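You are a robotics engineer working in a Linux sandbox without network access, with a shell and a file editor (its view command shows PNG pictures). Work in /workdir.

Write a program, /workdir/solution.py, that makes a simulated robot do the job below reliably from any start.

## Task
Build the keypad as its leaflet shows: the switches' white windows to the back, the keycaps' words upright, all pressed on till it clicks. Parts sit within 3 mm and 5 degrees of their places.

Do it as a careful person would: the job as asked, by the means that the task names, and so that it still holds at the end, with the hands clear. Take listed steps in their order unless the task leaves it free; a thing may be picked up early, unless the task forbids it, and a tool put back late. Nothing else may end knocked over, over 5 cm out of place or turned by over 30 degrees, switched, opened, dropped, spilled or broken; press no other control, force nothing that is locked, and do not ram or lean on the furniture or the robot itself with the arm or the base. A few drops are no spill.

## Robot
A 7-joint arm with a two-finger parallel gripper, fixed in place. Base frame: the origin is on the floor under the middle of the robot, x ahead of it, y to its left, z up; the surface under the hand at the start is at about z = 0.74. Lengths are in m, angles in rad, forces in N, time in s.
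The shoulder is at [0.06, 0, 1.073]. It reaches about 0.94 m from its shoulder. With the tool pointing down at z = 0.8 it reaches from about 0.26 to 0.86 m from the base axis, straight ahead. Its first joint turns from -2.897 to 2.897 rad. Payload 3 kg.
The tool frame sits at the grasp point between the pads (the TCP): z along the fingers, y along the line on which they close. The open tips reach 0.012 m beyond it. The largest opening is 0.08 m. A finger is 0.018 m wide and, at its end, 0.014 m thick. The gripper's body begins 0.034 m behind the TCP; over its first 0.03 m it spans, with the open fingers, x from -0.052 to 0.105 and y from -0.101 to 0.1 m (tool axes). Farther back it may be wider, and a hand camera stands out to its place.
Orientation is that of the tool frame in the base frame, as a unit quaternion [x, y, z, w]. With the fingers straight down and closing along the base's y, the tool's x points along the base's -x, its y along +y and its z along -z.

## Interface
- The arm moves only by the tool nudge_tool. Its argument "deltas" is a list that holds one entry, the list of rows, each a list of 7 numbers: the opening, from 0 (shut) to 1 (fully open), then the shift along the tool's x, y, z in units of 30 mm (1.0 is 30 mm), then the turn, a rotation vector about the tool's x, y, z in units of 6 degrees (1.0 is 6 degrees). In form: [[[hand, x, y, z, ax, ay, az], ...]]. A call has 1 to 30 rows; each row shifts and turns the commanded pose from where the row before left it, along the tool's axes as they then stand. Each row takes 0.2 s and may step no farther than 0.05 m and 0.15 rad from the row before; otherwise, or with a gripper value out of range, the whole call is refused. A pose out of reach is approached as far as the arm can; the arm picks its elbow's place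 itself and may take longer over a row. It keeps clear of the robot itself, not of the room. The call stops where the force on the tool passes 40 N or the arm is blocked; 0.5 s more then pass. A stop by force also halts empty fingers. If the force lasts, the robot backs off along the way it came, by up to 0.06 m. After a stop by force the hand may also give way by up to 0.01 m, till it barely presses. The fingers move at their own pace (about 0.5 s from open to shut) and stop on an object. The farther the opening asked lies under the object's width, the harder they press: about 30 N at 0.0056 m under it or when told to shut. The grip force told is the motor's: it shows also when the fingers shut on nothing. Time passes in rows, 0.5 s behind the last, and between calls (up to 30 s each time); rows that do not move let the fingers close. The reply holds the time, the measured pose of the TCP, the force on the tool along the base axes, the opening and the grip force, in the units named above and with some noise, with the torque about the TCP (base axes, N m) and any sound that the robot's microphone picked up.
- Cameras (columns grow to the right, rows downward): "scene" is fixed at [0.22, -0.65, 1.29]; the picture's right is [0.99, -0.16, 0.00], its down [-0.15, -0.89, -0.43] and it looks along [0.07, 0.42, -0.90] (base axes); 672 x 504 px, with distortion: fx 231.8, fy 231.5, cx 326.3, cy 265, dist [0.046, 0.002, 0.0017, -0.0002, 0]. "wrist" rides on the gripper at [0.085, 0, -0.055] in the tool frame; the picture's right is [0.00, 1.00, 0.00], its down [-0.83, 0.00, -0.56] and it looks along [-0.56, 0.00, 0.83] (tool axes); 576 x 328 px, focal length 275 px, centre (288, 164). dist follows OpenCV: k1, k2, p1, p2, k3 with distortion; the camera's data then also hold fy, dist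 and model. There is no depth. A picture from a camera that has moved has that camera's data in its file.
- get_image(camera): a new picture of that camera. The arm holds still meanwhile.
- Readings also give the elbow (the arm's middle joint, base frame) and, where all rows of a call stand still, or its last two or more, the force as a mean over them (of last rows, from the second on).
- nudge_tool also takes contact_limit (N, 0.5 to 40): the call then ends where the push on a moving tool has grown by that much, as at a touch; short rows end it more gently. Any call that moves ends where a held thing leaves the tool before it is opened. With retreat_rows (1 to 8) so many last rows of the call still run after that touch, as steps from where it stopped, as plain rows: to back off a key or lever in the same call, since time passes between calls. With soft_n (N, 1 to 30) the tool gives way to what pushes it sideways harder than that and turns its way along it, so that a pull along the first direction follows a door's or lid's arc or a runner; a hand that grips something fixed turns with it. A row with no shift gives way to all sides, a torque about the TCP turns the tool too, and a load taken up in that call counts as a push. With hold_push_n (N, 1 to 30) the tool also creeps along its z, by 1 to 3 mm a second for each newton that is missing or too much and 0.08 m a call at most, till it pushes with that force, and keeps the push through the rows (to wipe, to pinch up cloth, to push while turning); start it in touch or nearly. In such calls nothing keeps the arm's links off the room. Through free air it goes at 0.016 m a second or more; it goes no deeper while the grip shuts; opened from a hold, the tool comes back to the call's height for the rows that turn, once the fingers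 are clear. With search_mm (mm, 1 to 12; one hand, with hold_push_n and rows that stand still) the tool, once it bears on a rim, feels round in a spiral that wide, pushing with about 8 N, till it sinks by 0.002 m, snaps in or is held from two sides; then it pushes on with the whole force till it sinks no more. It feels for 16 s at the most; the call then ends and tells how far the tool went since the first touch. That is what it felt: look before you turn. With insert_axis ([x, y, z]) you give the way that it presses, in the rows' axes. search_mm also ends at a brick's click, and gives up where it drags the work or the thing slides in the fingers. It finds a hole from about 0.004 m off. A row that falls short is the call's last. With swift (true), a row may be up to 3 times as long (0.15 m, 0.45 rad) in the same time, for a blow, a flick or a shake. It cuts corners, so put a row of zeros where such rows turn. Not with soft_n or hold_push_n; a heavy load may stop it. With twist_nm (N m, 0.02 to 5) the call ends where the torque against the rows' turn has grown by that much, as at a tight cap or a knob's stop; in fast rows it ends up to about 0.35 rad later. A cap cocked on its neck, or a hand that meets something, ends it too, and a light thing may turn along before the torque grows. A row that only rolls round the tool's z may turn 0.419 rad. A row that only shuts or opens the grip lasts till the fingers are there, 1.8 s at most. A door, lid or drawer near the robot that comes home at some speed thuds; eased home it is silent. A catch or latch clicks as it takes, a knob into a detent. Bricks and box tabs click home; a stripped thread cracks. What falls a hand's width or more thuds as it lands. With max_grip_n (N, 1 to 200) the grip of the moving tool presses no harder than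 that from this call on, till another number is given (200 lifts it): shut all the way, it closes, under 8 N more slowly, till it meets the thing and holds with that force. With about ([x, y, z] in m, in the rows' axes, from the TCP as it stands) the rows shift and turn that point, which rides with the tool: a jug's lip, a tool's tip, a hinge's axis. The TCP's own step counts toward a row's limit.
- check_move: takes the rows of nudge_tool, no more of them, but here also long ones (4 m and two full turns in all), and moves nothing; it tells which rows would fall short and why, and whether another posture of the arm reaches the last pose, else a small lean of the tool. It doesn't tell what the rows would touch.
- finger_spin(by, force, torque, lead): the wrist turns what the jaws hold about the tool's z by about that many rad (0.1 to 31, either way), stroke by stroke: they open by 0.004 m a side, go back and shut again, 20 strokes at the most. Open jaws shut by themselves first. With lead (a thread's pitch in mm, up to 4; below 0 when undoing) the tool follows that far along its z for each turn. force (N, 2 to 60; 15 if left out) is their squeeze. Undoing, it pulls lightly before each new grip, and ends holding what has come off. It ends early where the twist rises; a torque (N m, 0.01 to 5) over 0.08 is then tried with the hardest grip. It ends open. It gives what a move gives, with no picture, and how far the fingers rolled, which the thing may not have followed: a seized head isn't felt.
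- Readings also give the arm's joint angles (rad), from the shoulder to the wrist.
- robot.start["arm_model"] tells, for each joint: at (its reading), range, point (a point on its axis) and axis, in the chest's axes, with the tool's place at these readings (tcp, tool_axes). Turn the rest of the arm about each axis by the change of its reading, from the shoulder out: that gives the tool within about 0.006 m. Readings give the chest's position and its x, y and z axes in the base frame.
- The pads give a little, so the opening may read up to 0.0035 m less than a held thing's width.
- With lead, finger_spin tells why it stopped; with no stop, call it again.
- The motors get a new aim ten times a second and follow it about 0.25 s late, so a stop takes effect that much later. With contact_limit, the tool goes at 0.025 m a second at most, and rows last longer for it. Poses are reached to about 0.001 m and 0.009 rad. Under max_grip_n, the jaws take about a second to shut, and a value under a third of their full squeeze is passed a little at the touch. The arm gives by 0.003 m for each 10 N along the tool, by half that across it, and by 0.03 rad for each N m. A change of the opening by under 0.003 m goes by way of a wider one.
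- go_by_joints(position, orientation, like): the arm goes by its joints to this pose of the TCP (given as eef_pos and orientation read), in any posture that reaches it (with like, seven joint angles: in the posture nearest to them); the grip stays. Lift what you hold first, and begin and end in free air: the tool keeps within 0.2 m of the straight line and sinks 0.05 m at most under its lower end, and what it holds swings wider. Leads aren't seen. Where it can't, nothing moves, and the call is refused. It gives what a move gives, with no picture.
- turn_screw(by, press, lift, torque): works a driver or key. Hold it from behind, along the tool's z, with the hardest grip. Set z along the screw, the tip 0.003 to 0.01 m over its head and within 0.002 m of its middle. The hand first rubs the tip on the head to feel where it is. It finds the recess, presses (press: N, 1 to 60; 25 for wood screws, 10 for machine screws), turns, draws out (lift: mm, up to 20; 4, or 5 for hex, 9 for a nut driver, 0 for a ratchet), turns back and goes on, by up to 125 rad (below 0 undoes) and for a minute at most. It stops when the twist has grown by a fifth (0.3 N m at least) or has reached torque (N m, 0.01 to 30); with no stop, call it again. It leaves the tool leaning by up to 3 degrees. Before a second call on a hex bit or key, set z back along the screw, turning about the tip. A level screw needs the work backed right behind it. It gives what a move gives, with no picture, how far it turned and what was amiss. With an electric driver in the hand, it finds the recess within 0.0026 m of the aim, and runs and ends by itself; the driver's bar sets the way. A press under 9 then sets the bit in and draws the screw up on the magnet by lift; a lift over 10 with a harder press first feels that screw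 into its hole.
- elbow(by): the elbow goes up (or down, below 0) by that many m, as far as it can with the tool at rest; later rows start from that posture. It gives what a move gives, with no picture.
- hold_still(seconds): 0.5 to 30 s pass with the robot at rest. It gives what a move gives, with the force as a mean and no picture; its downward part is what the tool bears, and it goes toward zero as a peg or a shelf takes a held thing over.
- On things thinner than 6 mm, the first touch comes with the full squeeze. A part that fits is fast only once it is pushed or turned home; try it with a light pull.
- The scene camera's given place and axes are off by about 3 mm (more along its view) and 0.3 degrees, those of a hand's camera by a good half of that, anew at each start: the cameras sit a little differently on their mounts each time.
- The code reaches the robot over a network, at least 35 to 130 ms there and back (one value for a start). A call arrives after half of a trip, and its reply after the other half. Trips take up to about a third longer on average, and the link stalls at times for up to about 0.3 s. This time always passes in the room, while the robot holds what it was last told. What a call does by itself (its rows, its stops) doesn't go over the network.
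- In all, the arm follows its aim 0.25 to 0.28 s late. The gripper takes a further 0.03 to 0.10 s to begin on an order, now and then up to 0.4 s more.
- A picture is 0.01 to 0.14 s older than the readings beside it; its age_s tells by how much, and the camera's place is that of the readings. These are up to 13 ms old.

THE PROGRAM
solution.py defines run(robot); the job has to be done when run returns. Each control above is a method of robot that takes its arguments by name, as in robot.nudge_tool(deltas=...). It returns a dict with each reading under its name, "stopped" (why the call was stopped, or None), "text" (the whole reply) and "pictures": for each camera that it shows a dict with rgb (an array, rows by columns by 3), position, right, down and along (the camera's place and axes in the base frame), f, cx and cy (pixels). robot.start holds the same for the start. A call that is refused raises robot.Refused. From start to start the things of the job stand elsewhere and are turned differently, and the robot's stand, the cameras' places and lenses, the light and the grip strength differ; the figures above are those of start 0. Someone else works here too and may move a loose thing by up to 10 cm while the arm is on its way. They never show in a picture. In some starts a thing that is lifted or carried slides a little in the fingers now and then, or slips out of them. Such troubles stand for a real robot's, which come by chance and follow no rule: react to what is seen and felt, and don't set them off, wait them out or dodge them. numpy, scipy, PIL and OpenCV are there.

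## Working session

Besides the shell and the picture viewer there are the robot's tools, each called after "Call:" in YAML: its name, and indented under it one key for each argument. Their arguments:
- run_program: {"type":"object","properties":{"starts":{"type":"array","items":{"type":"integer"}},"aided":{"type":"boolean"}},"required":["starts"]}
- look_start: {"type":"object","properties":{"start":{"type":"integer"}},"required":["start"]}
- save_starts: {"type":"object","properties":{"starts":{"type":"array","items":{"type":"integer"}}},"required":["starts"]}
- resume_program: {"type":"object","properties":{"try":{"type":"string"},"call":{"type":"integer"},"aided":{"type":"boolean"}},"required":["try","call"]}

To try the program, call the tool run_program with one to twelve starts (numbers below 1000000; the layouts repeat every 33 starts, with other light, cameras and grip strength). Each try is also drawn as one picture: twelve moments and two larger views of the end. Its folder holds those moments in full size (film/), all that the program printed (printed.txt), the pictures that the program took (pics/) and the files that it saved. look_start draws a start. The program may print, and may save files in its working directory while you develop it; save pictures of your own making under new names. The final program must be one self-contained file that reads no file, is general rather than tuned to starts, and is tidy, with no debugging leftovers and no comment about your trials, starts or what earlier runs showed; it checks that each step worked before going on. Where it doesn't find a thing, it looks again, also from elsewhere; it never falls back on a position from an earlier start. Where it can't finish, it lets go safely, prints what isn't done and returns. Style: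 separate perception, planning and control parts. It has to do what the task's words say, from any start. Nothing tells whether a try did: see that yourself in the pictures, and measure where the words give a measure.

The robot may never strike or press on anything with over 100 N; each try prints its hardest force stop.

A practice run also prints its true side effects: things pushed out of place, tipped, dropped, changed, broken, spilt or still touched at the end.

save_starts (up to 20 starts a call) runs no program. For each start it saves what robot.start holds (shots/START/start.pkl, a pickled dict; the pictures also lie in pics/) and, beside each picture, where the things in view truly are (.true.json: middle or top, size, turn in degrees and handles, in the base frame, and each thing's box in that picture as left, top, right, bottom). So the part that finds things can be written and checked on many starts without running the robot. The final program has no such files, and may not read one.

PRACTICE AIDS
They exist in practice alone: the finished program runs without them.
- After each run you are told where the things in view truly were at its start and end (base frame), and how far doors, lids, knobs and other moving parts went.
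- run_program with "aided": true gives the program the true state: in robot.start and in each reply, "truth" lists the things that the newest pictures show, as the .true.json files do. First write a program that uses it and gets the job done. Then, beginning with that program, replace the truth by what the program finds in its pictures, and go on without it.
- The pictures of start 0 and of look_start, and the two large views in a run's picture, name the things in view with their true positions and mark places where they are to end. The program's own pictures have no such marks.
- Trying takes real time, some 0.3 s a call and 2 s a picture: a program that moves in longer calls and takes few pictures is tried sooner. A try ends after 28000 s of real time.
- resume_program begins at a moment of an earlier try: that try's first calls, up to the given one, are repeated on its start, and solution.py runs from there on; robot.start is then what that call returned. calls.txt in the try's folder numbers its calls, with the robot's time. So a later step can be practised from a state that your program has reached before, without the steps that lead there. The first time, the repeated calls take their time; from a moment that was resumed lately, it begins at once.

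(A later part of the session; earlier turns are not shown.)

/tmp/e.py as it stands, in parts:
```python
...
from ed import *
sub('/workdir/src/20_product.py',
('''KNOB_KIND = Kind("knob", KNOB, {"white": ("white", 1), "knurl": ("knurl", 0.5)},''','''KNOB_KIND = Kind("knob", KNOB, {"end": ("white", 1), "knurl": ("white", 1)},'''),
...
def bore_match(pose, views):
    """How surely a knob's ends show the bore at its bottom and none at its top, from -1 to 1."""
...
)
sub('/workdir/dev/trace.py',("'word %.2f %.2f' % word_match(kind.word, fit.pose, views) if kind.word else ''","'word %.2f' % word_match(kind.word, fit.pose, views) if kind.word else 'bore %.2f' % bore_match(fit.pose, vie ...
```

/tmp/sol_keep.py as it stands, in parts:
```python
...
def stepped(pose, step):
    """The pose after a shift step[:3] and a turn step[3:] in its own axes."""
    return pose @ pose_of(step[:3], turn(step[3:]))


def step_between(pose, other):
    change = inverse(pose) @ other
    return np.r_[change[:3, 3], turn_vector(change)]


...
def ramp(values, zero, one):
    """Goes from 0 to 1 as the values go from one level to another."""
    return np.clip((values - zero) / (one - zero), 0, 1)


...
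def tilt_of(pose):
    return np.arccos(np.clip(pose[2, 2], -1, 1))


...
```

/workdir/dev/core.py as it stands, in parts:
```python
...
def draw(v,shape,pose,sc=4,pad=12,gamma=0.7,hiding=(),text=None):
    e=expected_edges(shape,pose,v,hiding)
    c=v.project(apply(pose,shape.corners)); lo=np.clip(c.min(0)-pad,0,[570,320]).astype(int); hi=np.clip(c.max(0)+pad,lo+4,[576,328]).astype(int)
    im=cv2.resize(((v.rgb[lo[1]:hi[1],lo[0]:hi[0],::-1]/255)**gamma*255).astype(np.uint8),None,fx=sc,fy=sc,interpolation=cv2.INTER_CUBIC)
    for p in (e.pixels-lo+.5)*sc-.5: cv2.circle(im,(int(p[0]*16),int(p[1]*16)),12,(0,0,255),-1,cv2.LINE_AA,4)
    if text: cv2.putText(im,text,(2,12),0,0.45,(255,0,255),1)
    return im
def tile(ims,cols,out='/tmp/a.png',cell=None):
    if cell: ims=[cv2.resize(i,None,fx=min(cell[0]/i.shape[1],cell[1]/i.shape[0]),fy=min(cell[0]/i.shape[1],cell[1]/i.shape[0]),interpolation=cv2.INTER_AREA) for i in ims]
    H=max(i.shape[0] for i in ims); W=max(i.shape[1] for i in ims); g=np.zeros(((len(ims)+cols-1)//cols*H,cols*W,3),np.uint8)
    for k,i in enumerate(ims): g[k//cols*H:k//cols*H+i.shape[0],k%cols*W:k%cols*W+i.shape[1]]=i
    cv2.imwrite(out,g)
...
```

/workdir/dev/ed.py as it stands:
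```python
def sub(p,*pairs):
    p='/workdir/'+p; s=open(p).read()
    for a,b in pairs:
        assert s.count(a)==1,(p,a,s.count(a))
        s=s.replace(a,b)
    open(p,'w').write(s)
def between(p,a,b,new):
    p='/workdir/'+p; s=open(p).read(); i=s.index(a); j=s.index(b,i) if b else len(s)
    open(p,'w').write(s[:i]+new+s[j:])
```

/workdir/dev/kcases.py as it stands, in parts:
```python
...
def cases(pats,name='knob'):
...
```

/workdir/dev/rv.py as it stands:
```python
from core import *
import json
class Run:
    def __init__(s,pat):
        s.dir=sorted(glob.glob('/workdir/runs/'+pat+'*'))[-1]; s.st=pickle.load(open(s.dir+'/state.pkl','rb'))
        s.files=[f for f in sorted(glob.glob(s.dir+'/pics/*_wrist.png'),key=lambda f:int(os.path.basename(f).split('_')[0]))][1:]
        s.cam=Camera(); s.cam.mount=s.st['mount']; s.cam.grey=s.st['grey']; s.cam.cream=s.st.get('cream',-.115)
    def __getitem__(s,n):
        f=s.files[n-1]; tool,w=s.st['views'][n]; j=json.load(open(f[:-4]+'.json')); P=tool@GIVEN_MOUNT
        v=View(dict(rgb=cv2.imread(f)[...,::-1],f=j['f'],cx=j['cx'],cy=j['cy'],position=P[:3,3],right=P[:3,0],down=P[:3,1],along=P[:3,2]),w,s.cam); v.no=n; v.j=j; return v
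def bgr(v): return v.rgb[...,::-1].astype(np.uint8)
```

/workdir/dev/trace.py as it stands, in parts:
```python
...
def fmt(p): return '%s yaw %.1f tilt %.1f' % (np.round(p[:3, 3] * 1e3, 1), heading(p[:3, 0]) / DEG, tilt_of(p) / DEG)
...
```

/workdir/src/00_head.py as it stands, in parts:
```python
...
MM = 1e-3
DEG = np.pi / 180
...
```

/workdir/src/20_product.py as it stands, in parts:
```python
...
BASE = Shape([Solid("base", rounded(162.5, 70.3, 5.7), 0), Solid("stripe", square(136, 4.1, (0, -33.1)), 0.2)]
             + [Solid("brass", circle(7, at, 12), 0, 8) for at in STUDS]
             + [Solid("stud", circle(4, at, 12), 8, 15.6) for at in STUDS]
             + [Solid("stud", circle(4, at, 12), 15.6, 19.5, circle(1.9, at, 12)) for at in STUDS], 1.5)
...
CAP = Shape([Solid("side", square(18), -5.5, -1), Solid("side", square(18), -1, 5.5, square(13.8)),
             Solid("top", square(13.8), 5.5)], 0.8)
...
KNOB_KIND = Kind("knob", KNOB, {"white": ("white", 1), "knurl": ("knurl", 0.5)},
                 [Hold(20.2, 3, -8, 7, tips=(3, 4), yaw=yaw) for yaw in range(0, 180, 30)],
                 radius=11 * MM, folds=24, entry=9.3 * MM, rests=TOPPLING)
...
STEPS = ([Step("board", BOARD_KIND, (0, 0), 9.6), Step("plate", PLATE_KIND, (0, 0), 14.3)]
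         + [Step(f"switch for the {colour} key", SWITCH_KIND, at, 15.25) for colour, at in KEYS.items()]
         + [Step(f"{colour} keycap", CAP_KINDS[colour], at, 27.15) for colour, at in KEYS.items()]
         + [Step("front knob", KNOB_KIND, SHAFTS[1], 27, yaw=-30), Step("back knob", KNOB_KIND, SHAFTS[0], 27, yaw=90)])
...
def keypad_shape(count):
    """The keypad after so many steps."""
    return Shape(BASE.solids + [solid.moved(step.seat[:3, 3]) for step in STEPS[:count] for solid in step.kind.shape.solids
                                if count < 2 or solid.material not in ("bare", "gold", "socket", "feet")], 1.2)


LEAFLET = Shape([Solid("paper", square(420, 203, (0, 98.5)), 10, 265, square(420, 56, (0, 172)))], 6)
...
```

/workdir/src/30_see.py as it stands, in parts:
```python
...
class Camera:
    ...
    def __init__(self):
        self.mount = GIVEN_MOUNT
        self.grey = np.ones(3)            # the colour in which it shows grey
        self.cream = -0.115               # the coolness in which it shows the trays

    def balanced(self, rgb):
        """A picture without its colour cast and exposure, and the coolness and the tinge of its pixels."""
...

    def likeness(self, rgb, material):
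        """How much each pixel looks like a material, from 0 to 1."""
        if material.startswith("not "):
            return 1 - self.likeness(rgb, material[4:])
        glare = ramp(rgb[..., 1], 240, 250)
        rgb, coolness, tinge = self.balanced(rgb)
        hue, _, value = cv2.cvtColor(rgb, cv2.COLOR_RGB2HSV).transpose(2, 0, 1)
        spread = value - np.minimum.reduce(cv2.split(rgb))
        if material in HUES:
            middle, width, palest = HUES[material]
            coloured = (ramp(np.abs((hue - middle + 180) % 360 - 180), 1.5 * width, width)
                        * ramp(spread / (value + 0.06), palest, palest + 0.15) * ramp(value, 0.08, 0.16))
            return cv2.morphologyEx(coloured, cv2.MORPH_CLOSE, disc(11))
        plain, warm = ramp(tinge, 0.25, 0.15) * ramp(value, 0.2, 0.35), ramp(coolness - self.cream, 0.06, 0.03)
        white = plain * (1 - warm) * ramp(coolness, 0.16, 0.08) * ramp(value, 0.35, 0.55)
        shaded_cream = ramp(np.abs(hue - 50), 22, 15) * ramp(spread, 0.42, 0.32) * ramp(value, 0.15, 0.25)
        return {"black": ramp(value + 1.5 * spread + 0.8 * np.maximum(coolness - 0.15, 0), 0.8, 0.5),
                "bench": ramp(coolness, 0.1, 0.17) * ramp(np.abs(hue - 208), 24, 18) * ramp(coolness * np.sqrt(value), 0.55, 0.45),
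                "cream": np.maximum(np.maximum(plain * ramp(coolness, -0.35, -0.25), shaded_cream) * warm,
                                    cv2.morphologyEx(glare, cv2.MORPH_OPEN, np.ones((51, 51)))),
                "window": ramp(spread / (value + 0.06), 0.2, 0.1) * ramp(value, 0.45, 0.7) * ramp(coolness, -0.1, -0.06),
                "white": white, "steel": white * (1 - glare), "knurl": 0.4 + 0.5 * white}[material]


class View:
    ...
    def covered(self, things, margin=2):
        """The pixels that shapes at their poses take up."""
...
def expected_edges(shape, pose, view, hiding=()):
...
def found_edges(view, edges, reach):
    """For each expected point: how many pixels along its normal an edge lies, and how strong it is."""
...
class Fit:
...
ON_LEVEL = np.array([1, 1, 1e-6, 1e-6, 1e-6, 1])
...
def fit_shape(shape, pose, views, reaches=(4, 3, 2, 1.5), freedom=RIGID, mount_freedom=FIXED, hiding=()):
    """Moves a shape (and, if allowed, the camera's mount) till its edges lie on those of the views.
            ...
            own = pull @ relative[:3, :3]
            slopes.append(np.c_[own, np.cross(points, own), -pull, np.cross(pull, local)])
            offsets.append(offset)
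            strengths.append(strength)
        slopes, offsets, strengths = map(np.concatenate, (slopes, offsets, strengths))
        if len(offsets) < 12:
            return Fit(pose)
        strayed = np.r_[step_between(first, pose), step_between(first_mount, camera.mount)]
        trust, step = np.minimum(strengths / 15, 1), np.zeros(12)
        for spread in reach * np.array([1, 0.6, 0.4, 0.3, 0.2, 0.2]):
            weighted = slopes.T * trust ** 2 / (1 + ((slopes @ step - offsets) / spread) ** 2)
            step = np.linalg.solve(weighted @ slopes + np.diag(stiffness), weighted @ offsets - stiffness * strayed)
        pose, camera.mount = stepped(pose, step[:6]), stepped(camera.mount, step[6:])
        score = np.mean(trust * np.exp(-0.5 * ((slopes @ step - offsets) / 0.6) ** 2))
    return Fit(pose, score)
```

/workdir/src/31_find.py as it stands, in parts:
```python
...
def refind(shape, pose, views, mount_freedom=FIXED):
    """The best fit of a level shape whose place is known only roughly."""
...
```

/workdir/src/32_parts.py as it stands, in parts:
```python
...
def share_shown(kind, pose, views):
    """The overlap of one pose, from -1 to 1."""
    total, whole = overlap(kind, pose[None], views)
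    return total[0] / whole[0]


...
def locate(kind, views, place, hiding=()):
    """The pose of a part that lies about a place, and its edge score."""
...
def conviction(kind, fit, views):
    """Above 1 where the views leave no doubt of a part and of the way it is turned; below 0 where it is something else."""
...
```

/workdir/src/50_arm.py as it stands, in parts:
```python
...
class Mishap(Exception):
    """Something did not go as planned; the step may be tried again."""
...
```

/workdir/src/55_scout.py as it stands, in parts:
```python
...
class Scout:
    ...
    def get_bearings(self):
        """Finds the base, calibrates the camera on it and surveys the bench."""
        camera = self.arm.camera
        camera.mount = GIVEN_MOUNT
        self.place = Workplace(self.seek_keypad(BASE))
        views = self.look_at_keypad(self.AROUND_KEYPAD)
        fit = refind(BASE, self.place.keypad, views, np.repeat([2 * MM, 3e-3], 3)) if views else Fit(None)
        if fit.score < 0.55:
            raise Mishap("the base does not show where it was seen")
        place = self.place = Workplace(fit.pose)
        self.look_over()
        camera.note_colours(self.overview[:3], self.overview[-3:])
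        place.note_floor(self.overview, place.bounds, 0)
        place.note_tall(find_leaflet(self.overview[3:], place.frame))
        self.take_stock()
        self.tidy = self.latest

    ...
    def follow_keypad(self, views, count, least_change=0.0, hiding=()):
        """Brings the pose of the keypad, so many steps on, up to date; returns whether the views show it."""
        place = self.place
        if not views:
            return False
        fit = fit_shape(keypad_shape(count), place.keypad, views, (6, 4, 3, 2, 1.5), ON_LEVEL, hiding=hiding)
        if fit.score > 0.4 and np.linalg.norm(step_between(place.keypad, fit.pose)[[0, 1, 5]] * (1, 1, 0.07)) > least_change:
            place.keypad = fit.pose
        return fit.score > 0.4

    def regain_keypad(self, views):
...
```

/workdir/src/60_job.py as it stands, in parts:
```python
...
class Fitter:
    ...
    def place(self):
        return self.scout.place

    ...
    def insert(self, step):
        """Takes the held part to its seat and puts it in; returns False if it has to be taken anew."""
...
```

```bash
cd /workdir; sed -i "s#'/workdir/src#'src#; s#'/workdir/dev/trace#'dev/trace#" /tmp/e.py; python /tmp/e.py; cd dev; python kn.py
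```

```text
[193, 194]
  1.29 edge 0.59 ov 0.98 [ 472.15 -235.33  750.31] yaw 73.2 tilt 87.0 [-0.96  0.28  0.05] bore 0.36
  1.04 edge 0.45 ov 0.93 [ 473.25 -235.64  750.26] yaw -103.2 tilt 85.0 [ 0.97 -0.25  0.09] bore 0.00
  1.03 edge 0.45 ov 0.92 [ 473.19 -235.68  750.33] yaw 73.8 tilt 85.2 [ 0.97 -0.25  0.08] bore 0.00
  0.95 edge 0.50 ov 0.92 [ 472.18 -235.1   751.1 ] yaw 72.4 tilt 92.6 [ 0.96 -0.29 -0.04] bore -0.69
  0.91 edge 0.41 ov 1.00 [ 473.85 -235.79  749.9 ] yaw -101.4 tilt 96.6 [-0.97  0.19 -0.12] bore -0.58
  0.84 edge 0.39 ov 1.02 [ 474.03 -235.92  749.72] yaw 73.4 tilt 98.9 [-0.97  0.2  -0.15] bore -0.63
 side 1.11 edge 0.44 ov 0.97 [ 474.43 -236.11  749.76] yaw 82.5 tilt 81.4 [ 0.98 -0.12  0.15] bore 0.67
[193, 194, 195, 196]
  1.22 edge 0.54 ov 0.97 [ 472.19 -235.47  749.85] yaw 76.1 tilt 86.8 [-0.96  0.27  0.06] bore 0.29
  1.07 edge 0.42 ov 1.01 [ 473.1  -235.73  749.89] yaw -104.5 tilt 93.7 [-0.96  0.26 -0.06] bore 0.04
  0.79 edge 0.50 ov 0.90 [ 472.23 -235.57  750.14] yaw 74.6 tilt 91.7 [ 0.96 -0.28 -0.03] bore -1.42
  0.75 edge 0.49 ov 0.91 [ 472.54 -235.49  750.43] yaw -106.3 tilt 90.2 [ 0.96 -0.28 -0.  ] bore -1.58
  0.21 edge 0.38 ov 0.22 [ 473.16 -236.01  746.18] yaw -166.8 tilt 0.0 [ 0. -0.  1.] bore -0.91
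  0.19 edge 0.28 ov 0.14 [ 473.09 -235.62  753.82] yaw -131.8 tilt 0.0 [ 0. -0.  1.] bore -0.91
 side 1.06 edge 0.39 ov 1.01 [ 473.36 -235.75  750.06] yaw -104.7 tilt 95.0 [-0.96  0.25 -0.09] bore 0.10
[207, 208, 209, 210]
  1.22 edge 0.53 ov 1.00 [ 473.29 -237.44  749.81] yaw -109.1 tilt 87.2 [-0.95  0.32  0.05] bore 0.27
  1.22 edge 0.53 ov 1.00 [ 473.27 -237.47  749.75] yaw 71.6 tilt 87.1 [-0.95  0.32  0.05] bore 0.27
  0.83 edge 0.53 ov 0.94 [ 473.36 -237.45  749.96] yaw -108.8 tilt 91.6 [ 0.95 -0.32 -0.03] bore -1.45
  0.83 edge 0.52 ov 0.94 [ 473.36 -237.46  749.92] yaw 71.6 tilt 91.7 [ 0.95 -0.32 -0.03] bore -1.45
  0.18 edge 0.27 ov 0.15 [ 474.24 -237.86  753.89] yaw -153.7 tilt 0.0 [-0. -0.  1.] bore -0.94
  0.18 edge 0.40 ov 0.20 [ 474.11 -237.8   745.95] yaw 43.6 tilt 0.0 [-0.  0.  1.] bore -0.96
 side 1.22 edge 0.53 ov 1.00 [ 473.28 -237.43  749.79] yaw -108.5 tilt 87.1 [-0.95  0.32  0.05] bore 0.27
```

```bash
cd /workdir/dev; cat > kreg.py <<'E'
from kcases import *
from multiprocessing import Pool
def one(c):
    R=Run(c['run']); vs=[R[n] for n in c['views']]; kp,done=R.st['kp'][c['views'][-1]]
    fx=[(keypad_shape(done),kp),(LEAFLET,R.st['leaflet'])]
    for v in vs: v.ignored=v.covered(fx)
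    f=locate(KNOB_KIND,vs,c['pos'],fx[:1]); b=conviction(KNOB_KIND,f,vs)
    return dict(c,new=b,pose=f.pose,edge=f.score,ov=share_shown(KNOB_KIND,f.pose,vs),bore=bore_match(f.pose,vs))
if __name__=='__main__':
    C=[c for c in cases(sys.argv[1:]) if not c['stray']]
    with Pool(2) as p: O=p.map(one,C)
    pickle.dump(O,open('/tmp/kreg.pkl','wb'))
    good=[o for o in O if o['picked'] and '86' not in o['run']]
    for k in ('belief','new','edge','ov','bore'): print(k,np.percentile([o[k] for o in good],[0,5,25,50,100]))
    print('shift',np.percentile([np.linalg.norm(o['pose'][:3,3]-o['pos'])*1e3 for o in good],[50,90,100]),'tilt',sorted(round(tilt_of(o['pose'])/DEG) for o in good)[-5:])
    for o in O:
        if (o['picked'] and o['new']<1) or (not o['picked'] and o['new']>0): print(o['run'],o['views'],o['picked'],'old %.2f new %.2f edge %.2f ov %.2f bore %.2f'%(o['belief'],o['new'],o['edge'],o['ov'],o['bore']),fmt(o['pose']))
E
OMP_NUM_THREADS=1 timeout 570 python kreg.py '036_*' '039_*' | cut -c1-160 | head -60
```

```text
belief [0.77 0.79 1.15 1.56 2.65]
new [0.79 0.8  1.14 1.56 2.62]
edge [0.41 0.41 0.48 0.56 0.77]
ov [0.5  0.52 0.57 0.63 0.74]
bore [-0.23  0.48  0.88  0.97  0.97]
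shift [0.07 0.26 1.5 ] tilt [0, 0, 0, 0, 0]
036_start71 (232, 233) False old 0.36 new 0.23 edge 0.41 ov 1.25 bore 0.93 [998.35 257.49 797.7 ] yaw -135.1 tilt 68.9
036_start71 (284, 285, 286, 287) False old 0.56 new 0.23 edge 0.41 ov 1.21 bore 0.95 [1037.72  277.94  756.82] yaw -20.7 tilt 113.3
039_start77 (174, 175, 176, 177) True old 0.82 new 0.81 edge 0.41 ov 0.59 bore 0.87 [ 491.04 -317.25  747.82] yaw 99.9 tilt 0.0
039_start77 (196, 197, 198, 199) True old 0.77 new 0.79 edge 0.41 ov 0.56 bore 0.91 [ 396.35 -389.34  747.46] yaw 83.6 tilt 0.0
039_start77 (212, 213, 214, 215) True old 0.79 new 0.81 edge 0.41 ov 0.55 bore 0.89 [ 393.62 -389.99  747.49] yaw -84.9 tilt 0.0
039_start77 (228, 229, 230, 231) True old 0.88 new 0.89 edge 0.43 ov 0.52 bore 0.83 [ 395.17 -388.73  747.16] yaw -101.6 tilt 0.0
039_start77 (244, 245) True old 1.11 new 0.82 edge 0.41 ov 0.56 bore 0.80 [ 394.5  -389.36  748.23] yaw -98.9 tilt 0.0
039_start77 (258, 259, 260, 261) True old 0.83 new 0.80 edge 0.41 ov 0.55 bore 0.88 [ 394.7  -389.81  747.67] yaw 84.2 tilt 0.0
039_start77 (274, 275, 276, 277) True old 0.80 new 0.80 edge 0.41 ov 0.54 bore 0.82 [ 396.22 -388.8   747.47] yaw -95.1 tilt 0.0
039_start77 (290, 291, 292, 293) True old 0.79 new 0.80 edge 0.41 ov 0.54 bore 0.82 [ 394.86 -388.94  747.69] yaw -86.6 tilt 0.0
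039_start77 (320, 321, 322, 323) True old 0.78 new 0.79 edge 0.41 ov 0.57 bore 0.85 [ 393.8  -388.45  747.57] yaw -96.5 tilt 0.0
039_start86 (193, 194, 195, 196) False old 0.65 new 1.06 edge 0.55 ov 0.98 bore 0.29 [ 472.19 -235.5   749.92] yaw 75.2 tilt 86.9
039_start86 (207, 208, 209, 210) False old -0.17 new 0.93 edge 0.53 ov 1.01 bore 0.28 [ 473.28 -237.44  749.84] yaw 71.8 tilt 87.1
039_start86 (217, 218, 219, 220) False old 0.24 new 0.05 edge 0.26 ov 0.56 bore 0.31 [ 696.08 -548.69  755.08] yaw -17.2 tilt 0.0
039_start86 (231, 232, 233, 234) False old 0.50 new 1.00 edge 0.54 ov 1.00 bore 0.33 [ 473.3  -237.32  750.14] yaw 72.4 tilt 86.9
039_start86 (257, 258, 259, 260) False old 0.35 new 1.02 edge 0.54 ov 0.99 bore 0.31 [ 473.27 -237.42  750.39] yaw 72.6 tilt 87.2
039_start86 (276, 277, 278, 279) False old 0.22 new 0.92 edge 0.53 ov 0.99 bore 0.30 [ 473.35 -237.4   749.97] yaw 72.9 tilt 86.7
039_start86 (284, 285) False old -0.01 new 0.41 edge 0.44 ov 0.81 bore 0.50 [ 616.2  -541.47  768.08] yaw -0.7 tilt 91.3
039_start86 (297, 298, 299, 300) False old 0.64 new 0.80 edge 0.51 ov 1.00 bore 0.30 [ 473.27 -237.39  750.14] yaw -108.4 tilt 87.5
039_start86 (313, 314, 315, 316) False old 0.73 new 0.77 edge 0.50 ov 0.99 bore 0.23 [ 473.36 -237.38  750.34] yaw 72.7 tilt 87.9
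039_start86 (328, 329, 330, 331) True old 0.69 new 0.78 edge 0.50 ov 1.00 bore 0.30 [ 474.18 -240.12  750.01] yaw 73.4 tilt 87.1
039_start86 (355, 356, 357, 358) False old 0.51 new 1.04 edge 0.55 ov 0.99 bore 0.56 [ 408.87 -333.    749.72] yaw -178.8 tilt 84.4
039_start86 (374, 375, 376, 377) False old 0.53 new 1.57 edge 0.64 ov 1.02 bore 0.60 [ 409.09 -332.84  749.79] yaw -178.2 tilt 86.1
039_start86 (385, 386, 387, 388) False old 0.39 new 0.31 edge 0.31 ov 0.57 bore 0.31 [ 696.31 -548.71  755.52] yaw -112.4 tilt 0.0
039_start86 (400, 401, 402, 403) False old 0.53 new 1.25 edge 0.58 ov 1.00 bore 0.55 [ 409.15 -332.85  750.08] yaw -178.6 tilt 85.8
039_start86 (420, 421, 422, 423) False old 0.69 new 1.85 edge 0.68 ov 0.99 bore 0.53 [ 409.03 -332.77  750.06] yaw -177.2 tilt 86.3
039_start86 (435, 436, 437, 438) False old 0.73 new 1.40 edge 0.61 ov 0.95 bore 0.61 [ 410.85 -331.74  750.08] yaw 173.3 tilt 85.0
039_start86 (450, 451, 452, 453) False old 0.67 new 1.24 edge 0.58 ov 0.92 bore 0.37 [ 409.69 -329.95  749.87] yaw 27.7 tilt 90.1
039_start86 (465, 466) False old 1.00 new 1.53 edge 0.63 ov 0.98 bore 0.33 [ 408.95 -329.71  750.04] yaw -150.8 tilt 91.2
```

```bash
cd /workdir/dev; cat > ks.py <<'E'
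from rv import *
R=Run('039_start77'); ims=[]
import re
L=open(R.dir+'/log.txt').read().split('\n')
ns=[int(re.search(r'\[(\d+)\] score',l)[1]) for l in L if re.search(r'follow_keypad \[\d+\] score',l)]
print([re.search(r'score (\S+)',l)[1] for l in L if re.search(r'follow_keypad \[\d+\] score',l)])
for n in (ns[8],ns[-1]):
    v=R[n]; kp,done=R.st['kp'][n]; f=fit_shape(keypad_shape(done),kp,[v],(6,4,3,2,1.5),ON_LEVEL)
    e=expected_edges(keypad_shape(done),f.pose,v); off,st=found_edges(v,e,1.5)
    print(n,done,f.score,np.percentile(st,[25,50,75,90]),np.median(v.rgb))
    ims.append(draw(v,keypad_shape(done),f.pose,2.2,gamma=1))
tile(ims,2)
E
python ks.py; for d in ../runs/039_start* ../runs/036_start*; do echo -n "$(basename $d) "; grep -E "follow_keypad \[[0-9]+\] score" $d/log.txt | sed 's/.*score \([0-9.]*\).*/\1/' | sort -n | head -3 | tr '\n' ' '; echo -n " | 2v: ";  grep -E "follow_keypad \[[0-9]+, " $d/log.txt | sed 's/.*score \([0-9.]*\).*/\1/' | sort -n | head -3 | tr '\n' ' '; grep -m1 refind $d/log.txt | awk '{print " base", $5,$6}' | cut -c1-20; done
```

```text
['0.61', '0.60', '0.42', '0.43', '0.50', '0.43', '0.47', '0.44', '0.44', '0.43', '0.49', '0.51', '0.45', '0.47', '0.47', '0.44', '0.47', '0.59', '0.33', '0.36', '0.37', '0.34', '0.31', '0.35', '0.34', '0.37', '0.34', '0.33']
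86 7 0.4355958970668087 [12.01 27.92 48.7  58.4 ] 119.0
325 17 0.3324741160631871 [ 4.78  9.02 19.38 28.41] 109.0
039_start66 0.43 0.61 0.61  | 2v: 0.51 0.52 0.52  base refind 0.73
039_start71 0.60 0.61 0.64  | 2v: 0.55 0.57 0.57  base refind 0.76
039_start77 0.31 0.33 0.33  | 2v: 0.41 0.42 0.42  base refind 0.63
039_start78  | 2v: 0.61 0.66 0.66  base refind 0.70
039_start79 0.49 0.51 0.51  | 2v: 0.49 0.49 0.49  base refind 0.68
039_start81 0.54 0.58 0.59  | 2v: 0.54 0.56 0.56  base refind 0.76
039_start82 0.38 0.42 0.44  | 2v: 0.46 0.46 0.46  base refind 0.71
039_start83 0.47 0.48 0.51  | 2v: 0.48 0.49 0.50  base refind 0.69
039_start85 0.60 0.60 0.60  | 2v: 0.56 0.56 0.57  base refind 0.77
039_start86 0.48 0.49 0.52  | 2v: 0.52 0.53 0.54  base refind 0.81
039_start88 0.49 0.59 0.59  | 2v: 0.53 0.58 0.59  base refind 0.77
039_start89 0.62 0.62 0.63  | 2v: 0.55 0.56 0.59  base refind 0.80
036_start58 0.53 0.55 0.55  | 2v: 0.52 0.52 0.53  base refind 0.77
036_start68 0.52 0.53 0.56  | 2v: 0.55 0.57 0.57  base refind 0.76
036_start70 0.67 0.67 0.67  | 2v: 0.63 0.65 0.65  base refind 0.80
036_start71 0.59 0.63 0.64  | 2v: 0.54 0.54 0.54  base refind 0.79
036_start72 0.55 0.59 0.61  | 2v: 0.54 0.54 0.54  base refind 0.79
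036_start73 0.55 0.55 0.56  | 2v: 0.53 0.56 0.56  base refind 0.76
036_start76 0.44 0.45 0.47  | 2v: 0.44 0.46 0.47  base refind 0.71
036_start77 0.45 0.46 0.47  | 2v: 0.47 0.49 0.50  base refind 0.63
036_start78 0.41 0.42 0.43  | 2v: 0.25 0.33 0.34  base refind 0.69
036_start79 0.35 0.55 0.57  | 2v: 0.27 0.30 0.30  base refind 0.69
036_start80 0.50 0.52 0.53  | 2v: 0.47 0.51 0.52  base refind 0.77
036_start84 0.47 0.51 0.53  | 2v: 0.51 0.52 0.53  base refind 0.74
```

View /tmp/a.png

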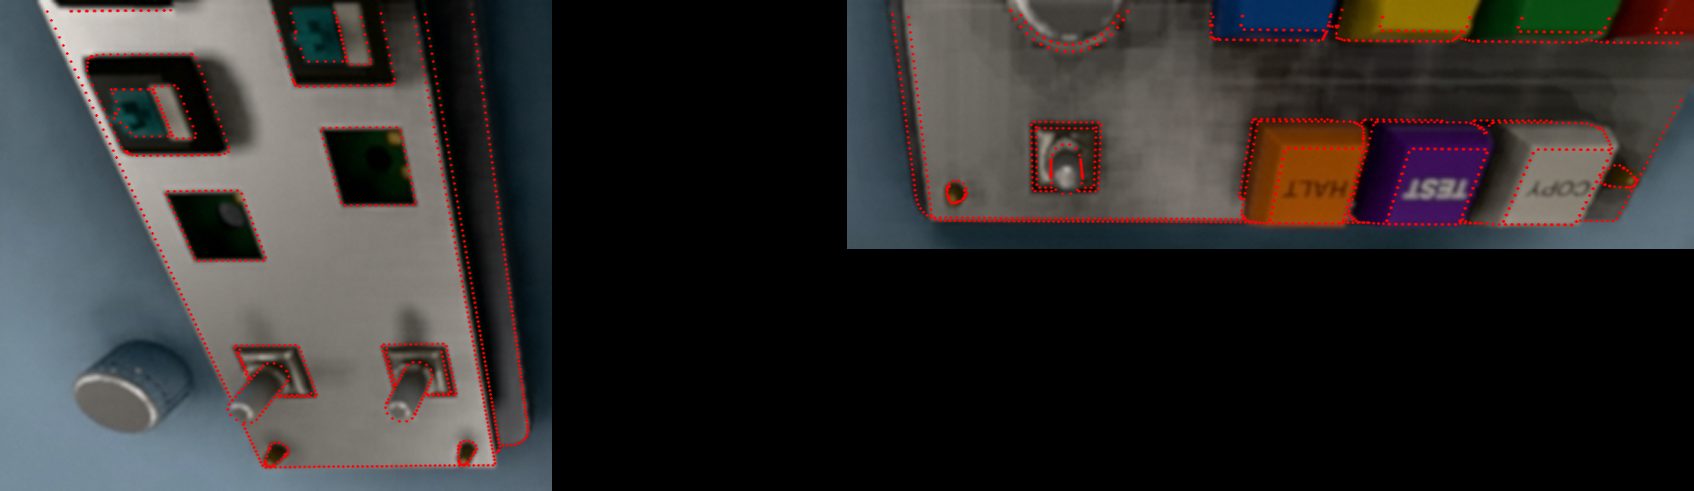

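```bash
cd /workdir/dev; cat > ks.py <<'E'
from rv import *
import re
rng=np.random.default_rng(0)
def crisp(v):
    g=v.rgb.mean(2); a=np.hypot(*np.gradient(g)); b=np.hypot(*np.gradient(cv2.GaussianBlur(g,(0,0),2)))
    return np.percentile(a,99.5)/np.percentile(b,99.5)
def noise(v):
    g=v.rgb.mean(2); return np.median(np.hypot(*np.gradient(g)))
for d in sorted(glob.glob('/workdir/runs/039_*')+glob.glob('/workdir/runs/036_start[567][0368]')):
    R=Run(os.path.basename(d)); L=open(R.dir+'/log.txt').read()
    ns=[int(n) for n in re.findall(r'follow_keypad \[(\d+)\] score',L)]
    if len(ns)<10: continue
    c=[crisp(R[n]) for n in range(2,12)]; tr=[];fa=[];mv=[]
    for n in (ns[5],ns[-8],ns[-3],ns[-1]):
        v=R[n]; kp,done=R.st['kp'][n]; S=keypad_shape(done); tr.append(fit_shape(S,kp,[v],(6,4,3,2,1.5),ON_LEVEL).score)
        for k in range(4):
            a=rng.uniform(0,6.3); r=rng.uniform(6,40)*MM; p=stepped(kp,np.array([r*np.cos(a),r*np.sin(a),0,0,0,rng.normal()*0.03]))
            f=fit_shape(S,p,[v],(6,4,3,2,1.5),ON_LEVEL)
            if np.linalg.norm((f.pose-kp)[:3,3])>2*MM: fa.append(f.score); mv.append(np.linalg.norm(step_between(p,f.pose)[[0,1,5]]*(1,1,.07))*1e3)
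    print(os.path.basename(d),'crisp %.2f±%.2f noise %.2f med %3.0f'%(np.median(c),np.std(c),noise(R[3]),np.median(R[3].rgb[...,1])),'true',np.array(tr),'false',np.percentile(fa,[50,100]),'moved',np.percentile(mv,[0,25,50]))
E
python ks.py
```

```text
036_start58 crisp 2.64±0.15 noise 1.18 med 106 true [0.65 0.62 0.55 0.53] false [0.17 0.26] moved [0.51 1.26 1.7 ]
036_start68 crisp 2.84±0.30 noise 0.71 med 142 true [0.72 0.67 0.64 0.53] false [0.18 0.26] moved [1.27 1.67 1.86]
036_start70 crisp 3.52±0.33 noise 1.18 med 151 true [0.74 0.67 0.67 0.68] false [0.2  0.45] moved [0.83 1.7  2.02]
036_start73 crisp 2.73±0.14 noise 1.17 med 146 true [0.61 0.6  0.58 0.55] false [0.15 0.24] moved [0.72 1.01 1.75]
036_start76 crisp 2.20±0.09 noise 1.18 med 137 true [0.47 0.52 0.45 0.44] false [0.2  0.32] moved [0.68 1.39 2.16]
039_start66 crisp 2.43±0.15 noise 1.00 med 108 true [0.65 0.68 0.61 0.43] false [0.17 0.24] moved [0.63 1.42 1.62]
039_start71 crisp 2.81±0.17 noise 1.20 med 122 true [0.68 0.73 0.68 0.6 ] false [0.19 0.36] moved [0.67 1.32 1.85]
039_start77 crisp 2.04±0.12 noise 1.07 med 116 true [0.43 0.37 0.37 0.33] false [0.12 0.27] moved [0.65 1.52 1.84]
039_start79 crisp 1.97±0.08 noise 1.05 med 124 true [0.53 0.54 0.52 0.49] false [0.14 0.19] moved [0.58 1.46 2.59]
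039_start81 crisp 2.56±0.16 noise 1.07 med 163 true [0.62 0.62 0.67 0.54] false [0.18 0.43] moved [0.5  1.   1.45]
039_start82 crisp 2.17±0.11 noise 1.05 med 138 true [0.5  0.48 0.61 0.42] false [0.15 0.32] moved [0.64 1.73 2.  ]
039_start83 crisp 2.15±0.18 noise 0.75 med  96 true [0.55 0.58 0.53 0.47] false [0.12 0.32] moved [0.23 1.58 1.81]
039_start85 crisp 2.55±0.14 noise 1.18 med 123 true [0.61 0.63 0.6  0.62] false [0.16 0.41] moved [0.99 1.7  1.81]
039_start86 crisp 2.82±0.19 noise 1.17 med 163 true [0.68 0.67 0.52 0.49] false [0.16 0.45] moved [0.44 1.36 1.8 ]
039_start88 crisp 2.68±0.15 noise 1.00 med 128 true [0.7  0.66 0.66 0.49] false [0.16 0.38] moved [0.28 0.82 1.63]
039_start89 crisp 2.98±0.18 noise 1.20 med 147 true [0.66 0.68 0.68 0.62] false [0.17 0.36] moved [1.17 1.37 1.88]
```

```bash
cd /workdir; cat > /tmp/e.py <<'E'
import sys; sys.path.insert(0,'/workdir/dev')
from ed import *
sub('src/30_see.py',
('''        self.cream = -0.115               # the coolness in which it shows the trays
''','''        self.cream = -0.115               # the coolness in which it shows the trays
        self.blur = 1.0                   # how much softer than a sharp camera it shows edges
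'''),
('''    def likeness(self, rgb, material):''','''    def note_blur(self, views):
        steepest = [[np.percentile(np.hypot(*np.gradient(ndimage.gaussian_filter(view.rgb.mean(2), width))), 99.5)
                     for width in (2, 0)] for view in views]
        self.blur = np.clip(2.7 * np.median([soft / sharp for soft, sharp in steepest]), 1, 1.5)

    def likeness(self, rgb, material):'''),
('np.minimum(strengths / 15, 1)','np.minimum(strengths * camera.blur ** 2 / 15, 1)'))
sub('src/55_scout.py',('''        fit = refind(BASE, self.place.keypad, views, np.repeat([2 * MM, 3e-3], 3)) if views else Fit(None)
        if fit.score < 0.55:''','''        if not views:
            raise Mishap("the base is out of reach")
        camera.note_blur(views)
        fit = refind(BASE, self.place.keypad, views, np.repeat([2 * MM, 3e-3], 3))
        if fit.score < 0.55:'''))
sub('dev/rv.py',("s.cam.cream=s.st.get('cream',-.115)","s.cam.cream=s.st.get('cream',-.115)\n        import re; k=int(re.search(r'p(\\d+)\\]   refind',open(s.dir+'/log.txt').read())[1]); s.cam.note_blur([s[n] for n in range(max(k-4,1),k+1)])"))
E
python /tmp/e.py; cd dev; sed -i "s/'crisp %.2f±%.2f noise %.2f med %3.0f'%(np.median(c),np.std(c),noise(R\[3\]),np.median(R\[3\].rgb\[...,1\]))/'blur %.2f'%R.cam.blur/" ks.py; python ks.py
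```

```text
036_start58 blur 1.06 true [0.66 0.62 0.56 0.54] false [0.18 0.26] moved [0.33 1.31 1.66]
036_start68 blur 1.00 true [0.72 0.67 0.64 0.53] false [0.18 0.26] moved [1.27 1.67 1.86]
036_start70 blur 1.00 true [0.74 0.67 0.67 0.68] false [0.2  0.45] moved [0.83 1.7  2.02]
036_start73 blur 1.01 true [0.61 0.6  0.58 0.55] false [0.16 0.24] moved [0.72 1.02 1.73]
036_start76 blur 1.24 true [0.48 0.54 0.47 0.47] false [0.23 0.34] moved [0.51 1.29 2.13]
039_start66 blur 1.12 true [0.66 0.68 0.62 0.45] false [0.19 0.26] moved [0.7  1.37 1.61]
039_start71 blur 1.00 true [0.68 0.73 0.68 0.6 ] false [0.19 0.36] moved [0.67 1.32 1.85]
039_start77 blur 1.41 true [0.45 0.43 0.42 0.42] false [0.18 0.34] moved [0.29 1.25 1.64]
039_start79 blur 1.39 true [0.57 0.57 0.55 0.56] false [0.17 0.27] moved [0.12 1.48 1.89]
039_start81 blur 1.07 true [0.62 0.62 0.67 0.55] false [0.18 0.44] moved [0.47 1.   1.49]
039_start82 blur 1.28 true [0.52 0.49 0.62 0.47] false [0.19 0.35] moved [0.63 1.48 1.88]
039_start83 blur 1.29 true [0.57 0.59 0.56 0.52] false [0.16 0.36] moved [0.23 1.22 1.8 ]
039_start85 blur 1.11 true [0.62 0.64 0.6  0.63] false [0.17 0.41] moved [1.   1.69 1.82]
039_start86 blur 1.00 true [0.68 0.67 0.52 0.49] false [0.16 0.45] moved [0.44 1.36 1.8 ]
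039_start88 blur 1.03 true [0.7  0.66 0.66 0.49] false [0.16 0.38] moved [0.27 0.85 1.61]
039_start89 blur 1.00 true [0.66 0.68 0.68 0.62] false [0.17 0.36] moved [1.17 1.37 1.88]
```

```bash
cd /workdir; grep -l '"dist"' runs/039_start*/pics/000_wrist.json | head -3; cat runs/039_start77/pics/000_wrist.json | tr -d ' \n' | cut -c1-400; echo; cat > /tmp/e.py <<'E'
import sys; sys.path.insert(0,'/workdir/dev')
from ed import *
sub('src/55_scout.py',('''        if fit.score > 0.4 and np.linalg.norm(step_between(place.keypad, fit.pose)[[0, 1, 5]] * (1, 1, 0.07)) > least_change:
            place.keypad = fit.pose
        return fit.score > 0.4
''','''        change = np.linalg.norm(step_between(place.keypad, fit.pose)[[0, 1, 5]] * (1, 1, 0.07))
        shown = fit.score > 0.3 + 0.1 * ramp(change, 0.7 * MM, 2 * MM)
        if shown and change > least_change:
            place.keypad = fit.pose
        return shown
'''))
E
python /tmp/e.py; grep -n -A22 "STEP purple keycap" runs/039_start82/log.txt | cut -c1-260 | head -60; tail -22 runs/039_start82/log.txt | grep seated | cut -c1-100
```

```text
{"position":[0.2642,-0.3865,1.0976],"right":[-0.0001,1.0,0.0003],"down":[0.8273,-0.0001,0.5617],"along":[0.5617,0.0003,-0.8273],"f":275.1,"cx":288.0,"cy":164.0,"age_s":0.097}

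327:[ 754 1474s p164] STEP purple keycap real 1260
328-[ 759 1486s p166]   seen purple keycap [165, 166] [ 458.6 -371.4  745.3] yaw 108.4 tilt 0.0 edge 0.45 ov 0.93 word 0.93 0.21 belief 0.99
329-[ 761 1496s p167]   seen purple keycap [165, 166, 167] [ 458.4 -371.6  745.8] yaw 108.5 tilt 0.0 edge 0.53 ov 0.89 word 0.93 0.21 belief 1.42
330-[ 761 1496s p167]   grasp MOUNTS hold 0 r 0.538 twist 151 lean 0 pitch 0 askew 0 open 7.0 tip [ 8.3 -4. ]
331-[ 764 1514s p168]   fit pick [168] score 0.74 moved [ 0.09  0.25 -0.53 -0.96  0.73  0.11]
332-[ 764 1514s p168]   share 0.95
333-[ 764 1514s p168]   fit pick [165, 166, 167, 168] score 0.56 moved [-0.08  0.14 -0.16  0.   -0.    0.11]
334-[ 771 1523s p168]   picked w 17.3 off [-0.71  0.   -0.1 ]
335-[ 774 1532s p169]   fit follow_keypad [169] score 0.53 moved [ 0.11 -0.33  0.   -0.   -0.    0.18]
336-[ 774 1532s p169]   fit regard_held [169] score 0.57 moved [ 1.28 -0.39 -0.    0.01  0.02 -0.  ]
337-[ 786 1548s p169]    HEARD snap [0.5742, -0.1923, 0.788]
338-[ 786 1548s p169]   creep -0.4,-0.6,3.6(1,0,0.1) 0.4,0.1,2.7(-0,-0,-0.1) -0.3,-0.2,2.9(0,0,0.3) -0.1,-0.6,1.7(1,0,0.4) 0.6,-0.3,0.6(1,0,1.4)
339-[ 786 1548s p169]   let go [ 574.2 -192.3  788. ] yaw 89.8 tilt 180.0 F [ 0.28 -0.85  1.43]
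340-[ 792 1557s p171]   fit follow_keypad [170, 171] score 0.48 moved [ 0.1   0.4   0.   -0.    0.   -0.11]
341-[ 792 1557s p171]   fit fit_at_seat [170, 171] score 0.46 moved [ 0.24  0.37  1.31 -2.34  1.72  1.77]
342-[ 792 1557s p171]   seated purple keycap 1.3 ov 0.89 kp [ 558.9 -205.8  752. ] yaw -90.2 tilt 0.0
343-[ 792 1557s p171] STEP yellow keycap real 1355
344-[ 796 1568s p173]   seen yellow keycap [172, 173] [ 440.9 -273.   746.3] yaw -164.8 tilt 0.0 edge 0.61 ov 0.79 word 0.94 0.49 belief 1.78
345-[ 796 1568s p173]   grasp MOUNTS hold 0 r 0.463 twist 52 lean 0 pitch 0 askew 0 open 7.0 tip [ 8.3 -4. ]
346-[ 798 1579s p174]   fit pick [174] score 0.68 moved [ 0.5   0.26 -0.25  0.1  -0.81 -0.49]
347-[ 798 1579s p174]   share 0.83
348-[ 798 1579s p174]   fit pick [172, 173, 174] score 0.60 moved [ 0.05  0.23 -0.57  0.   -0.   -0.4 ]
349-[ 804 1587s p174]   picked w 17.1 off [-0.35  0.    0.08]
[1057 2055s p225]   seated back knob 0.2 ov 0.78 kp [ 558.7 -205.5  752. ] yaw -90.4 tilt 0.0
[1061 2064s p227]   seated red keycap 0.1 ov 0.97 kp [ 558.8 -205.5  752. ] yaw -90.3 tilt 0.0
[1061 2064s p227]   seated white keycap 0.1 ov 0.76 kp [ 558.8 -205.5  752. ] yaw -90.3 tilt 0.0
[1061 2064s p227]   seated green keycap 0.6 ov 0.95 kp [ 558.8 -205.5  752. ] yaw -90.3 tilt 0.0
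[1061 2064s p227]   seated purple keycap 1.1 ov 0.91 kp [ 558.8 -205.5  752. ] yaw -90.3 tilt 0.0
[1061 2064s p227]   seated yellow keycap 0.8 ov 0.95 kp [ 558.8 -205.5  752. ] yaw -90.3 tilt 0.0
[1061 2064s p227]   seated orange keycap 0.1 ov 0.92 kp [ 558.8 -205.5  752. ] yaw -90.3 tilt 0.0
[1061 2064s p227]   seated blue keycap 0.2 ov 0.83 kp [ 558.8 -205.5  752. ] yaw -90.3 tilt 0.0
[1061 2064s p227]   seated front knob 0.3 ov 0.84 kp [ 558.8 -205.5  752. ] yaw -90.3 tilt 0.0
[1061 2064s p227]   seated back knob 0.0 ov 0.83 kp [ 558.8 -205.5  752. ] yaw -90.3 tilt 0.0
```

```bash
cd /workdir; grep -A22 "STEP switch for the purple" runs/039_start82/log.txt | grep -E "HEARD|creep|let go|seated|PRESS|SEARCH" | cut -c1-330 | head; grep -c "HEARD snap" runs/039_start*/log.txt | tr '\n' ' '; echo; grep -h "HEARD" runs/039_start82/log.txt | cut -c1-80 | head -30; grep -h "seated .*keycap" runs/03[69]_start*/log.txt | awk '{for(i=1;i<=NF;i++) if($i=="ov") print $(i-1)}' | sort -n | uniq -c | tr '\n' ';'
```

```text
[ 417  801s p93]    HEARD snap [0.5761, -0.1908, 0.7872]
[ 424  808s p93]   creep -0.1,0.0,7.0(-0,-4,4.9) -0.2,-0.1,7.0(1,-1,2.8) -0.2,0.0,6.9(0,-3,7.5)
[ 425  814s p93]    SEARCH [0.5748, -0.1916, 0.7867] [0.4, -1.3, -0.1] the tool went since the first touch: [-0.0014, -0.0008, -0.0003] | stopped in row 3: it sank and bears again, or is held from two sides; the commanded pose is now the measured one
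[ 426  815s p93]    HEARD pop, pop [0.5768, -0.1916, 0.8068]
[ 428  820s p93]   let go [ 348.8 -419.2  767.8] yaw 89.8 tilt 179.7 F [0.1 0.7 2.2]
runs/039_start66/log.txt:17 runs/039_start71/log.txt:17 runs/039_start77/log.txt:16 runs/039_start78/log.txt:0 runs/039_start79/log.txt:17 runs/039_start81/log.txt:17 runs/039_start82/log.txt:18 runs/039_start83/log.txt:17 runs/039_start85/log.txt:9 runs/039_start86/log.txt:16 runs/039_start88/log.txt:17 runs/039_start89/log.txt:17 
[ 174  323s p45]    HEARD snap [0.5601, -0.2048, 0.7761]
[ 235  456s p61]    HEARD thud [0.3469, -0.408, 1.0227]
[ 321  638s p75]    HEARD snap [0.544, -0.1592, 0.78]
[ 356  693s p81]    HEARD snap [0.5762, -0.1693, 0.78]
[ 391  752s p87]    HEARD snap [0.5439, -0.1815, 0.7803]
[ 417  801s p93]    HEARD snap [0.5761, -0.1908, 0.7872]
[ 426  815s p93]    HEARD pop, pop [0.5768, -0.1916, 0.8068]
[ 453  864s p97]    HEARD snap [0.5744, -0.1924, 0.7815]
[ 483  914s p103]    HEARD snap [0.5428, -0.2038, 0.7803]
[ 527  994s p111]    HEARD snap [0.5743, -0.2065, 0.7903]
[ 624 1214s p138]    HEARD snap [0.5425, -0.2257, 0.7801]
[ 657 1271s p144]    HEARD snap [0.5424, -0.1599, 0.7882]
[ 701 1361s p153]    HEARD snap [0.5743, -0.1708, 0.7892]
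[ 748 1465s p162]    HEARD snap [0.5424, -0.1822, 0.7882]
[ 786 1548s p169]    HEARD snap [0.5742, -0.1923, 0.788]
[ 818 1606s p175]    HEARD snap [0.5423, -0.2034, 0.7881]
[ 866 1706s p184]    HEARD snap [0.5746, -0.2154, 0.7876]
[ 914 1798s p193]    HEARD snap [0.543, -0.2265, 0.7896]
[ 954 1866s p200]    HEARD snap [0.5421, -0.2519, 0.7945]
[1051 2048s p223]    HEARD snap [0.574, -0.2509, 0.7942]
     12 0.0;     23 0.1;     27 0.2;     27 0.3;     27 0.4;     27 0.5;     27 0.6;     27 0.7;     20 0.8;     14 0.9;      5 1.0;      7 1.1;      1 1.2;      4 1.3;      3 1.4;      1 1.5;      1 1.6;      2 1.8;      1 2.6;      1 2.9;      2 3.2;      1 3.3;      1 3.7;
```

```bash
cd /workdir/dev; python - <<'E'
from rv import *
R=Run('039_start82'); ims=[]
for n in (170,171,226,227):
    v=R[n]; kp,done=R.st['kp'][n]; ims.append(draw(v,CAP,kp@STEPS[12].seat,5,pad=30,gamma=.8))
tile(ims,4,cell=(400,400))
E
```

```text
(no output)
```

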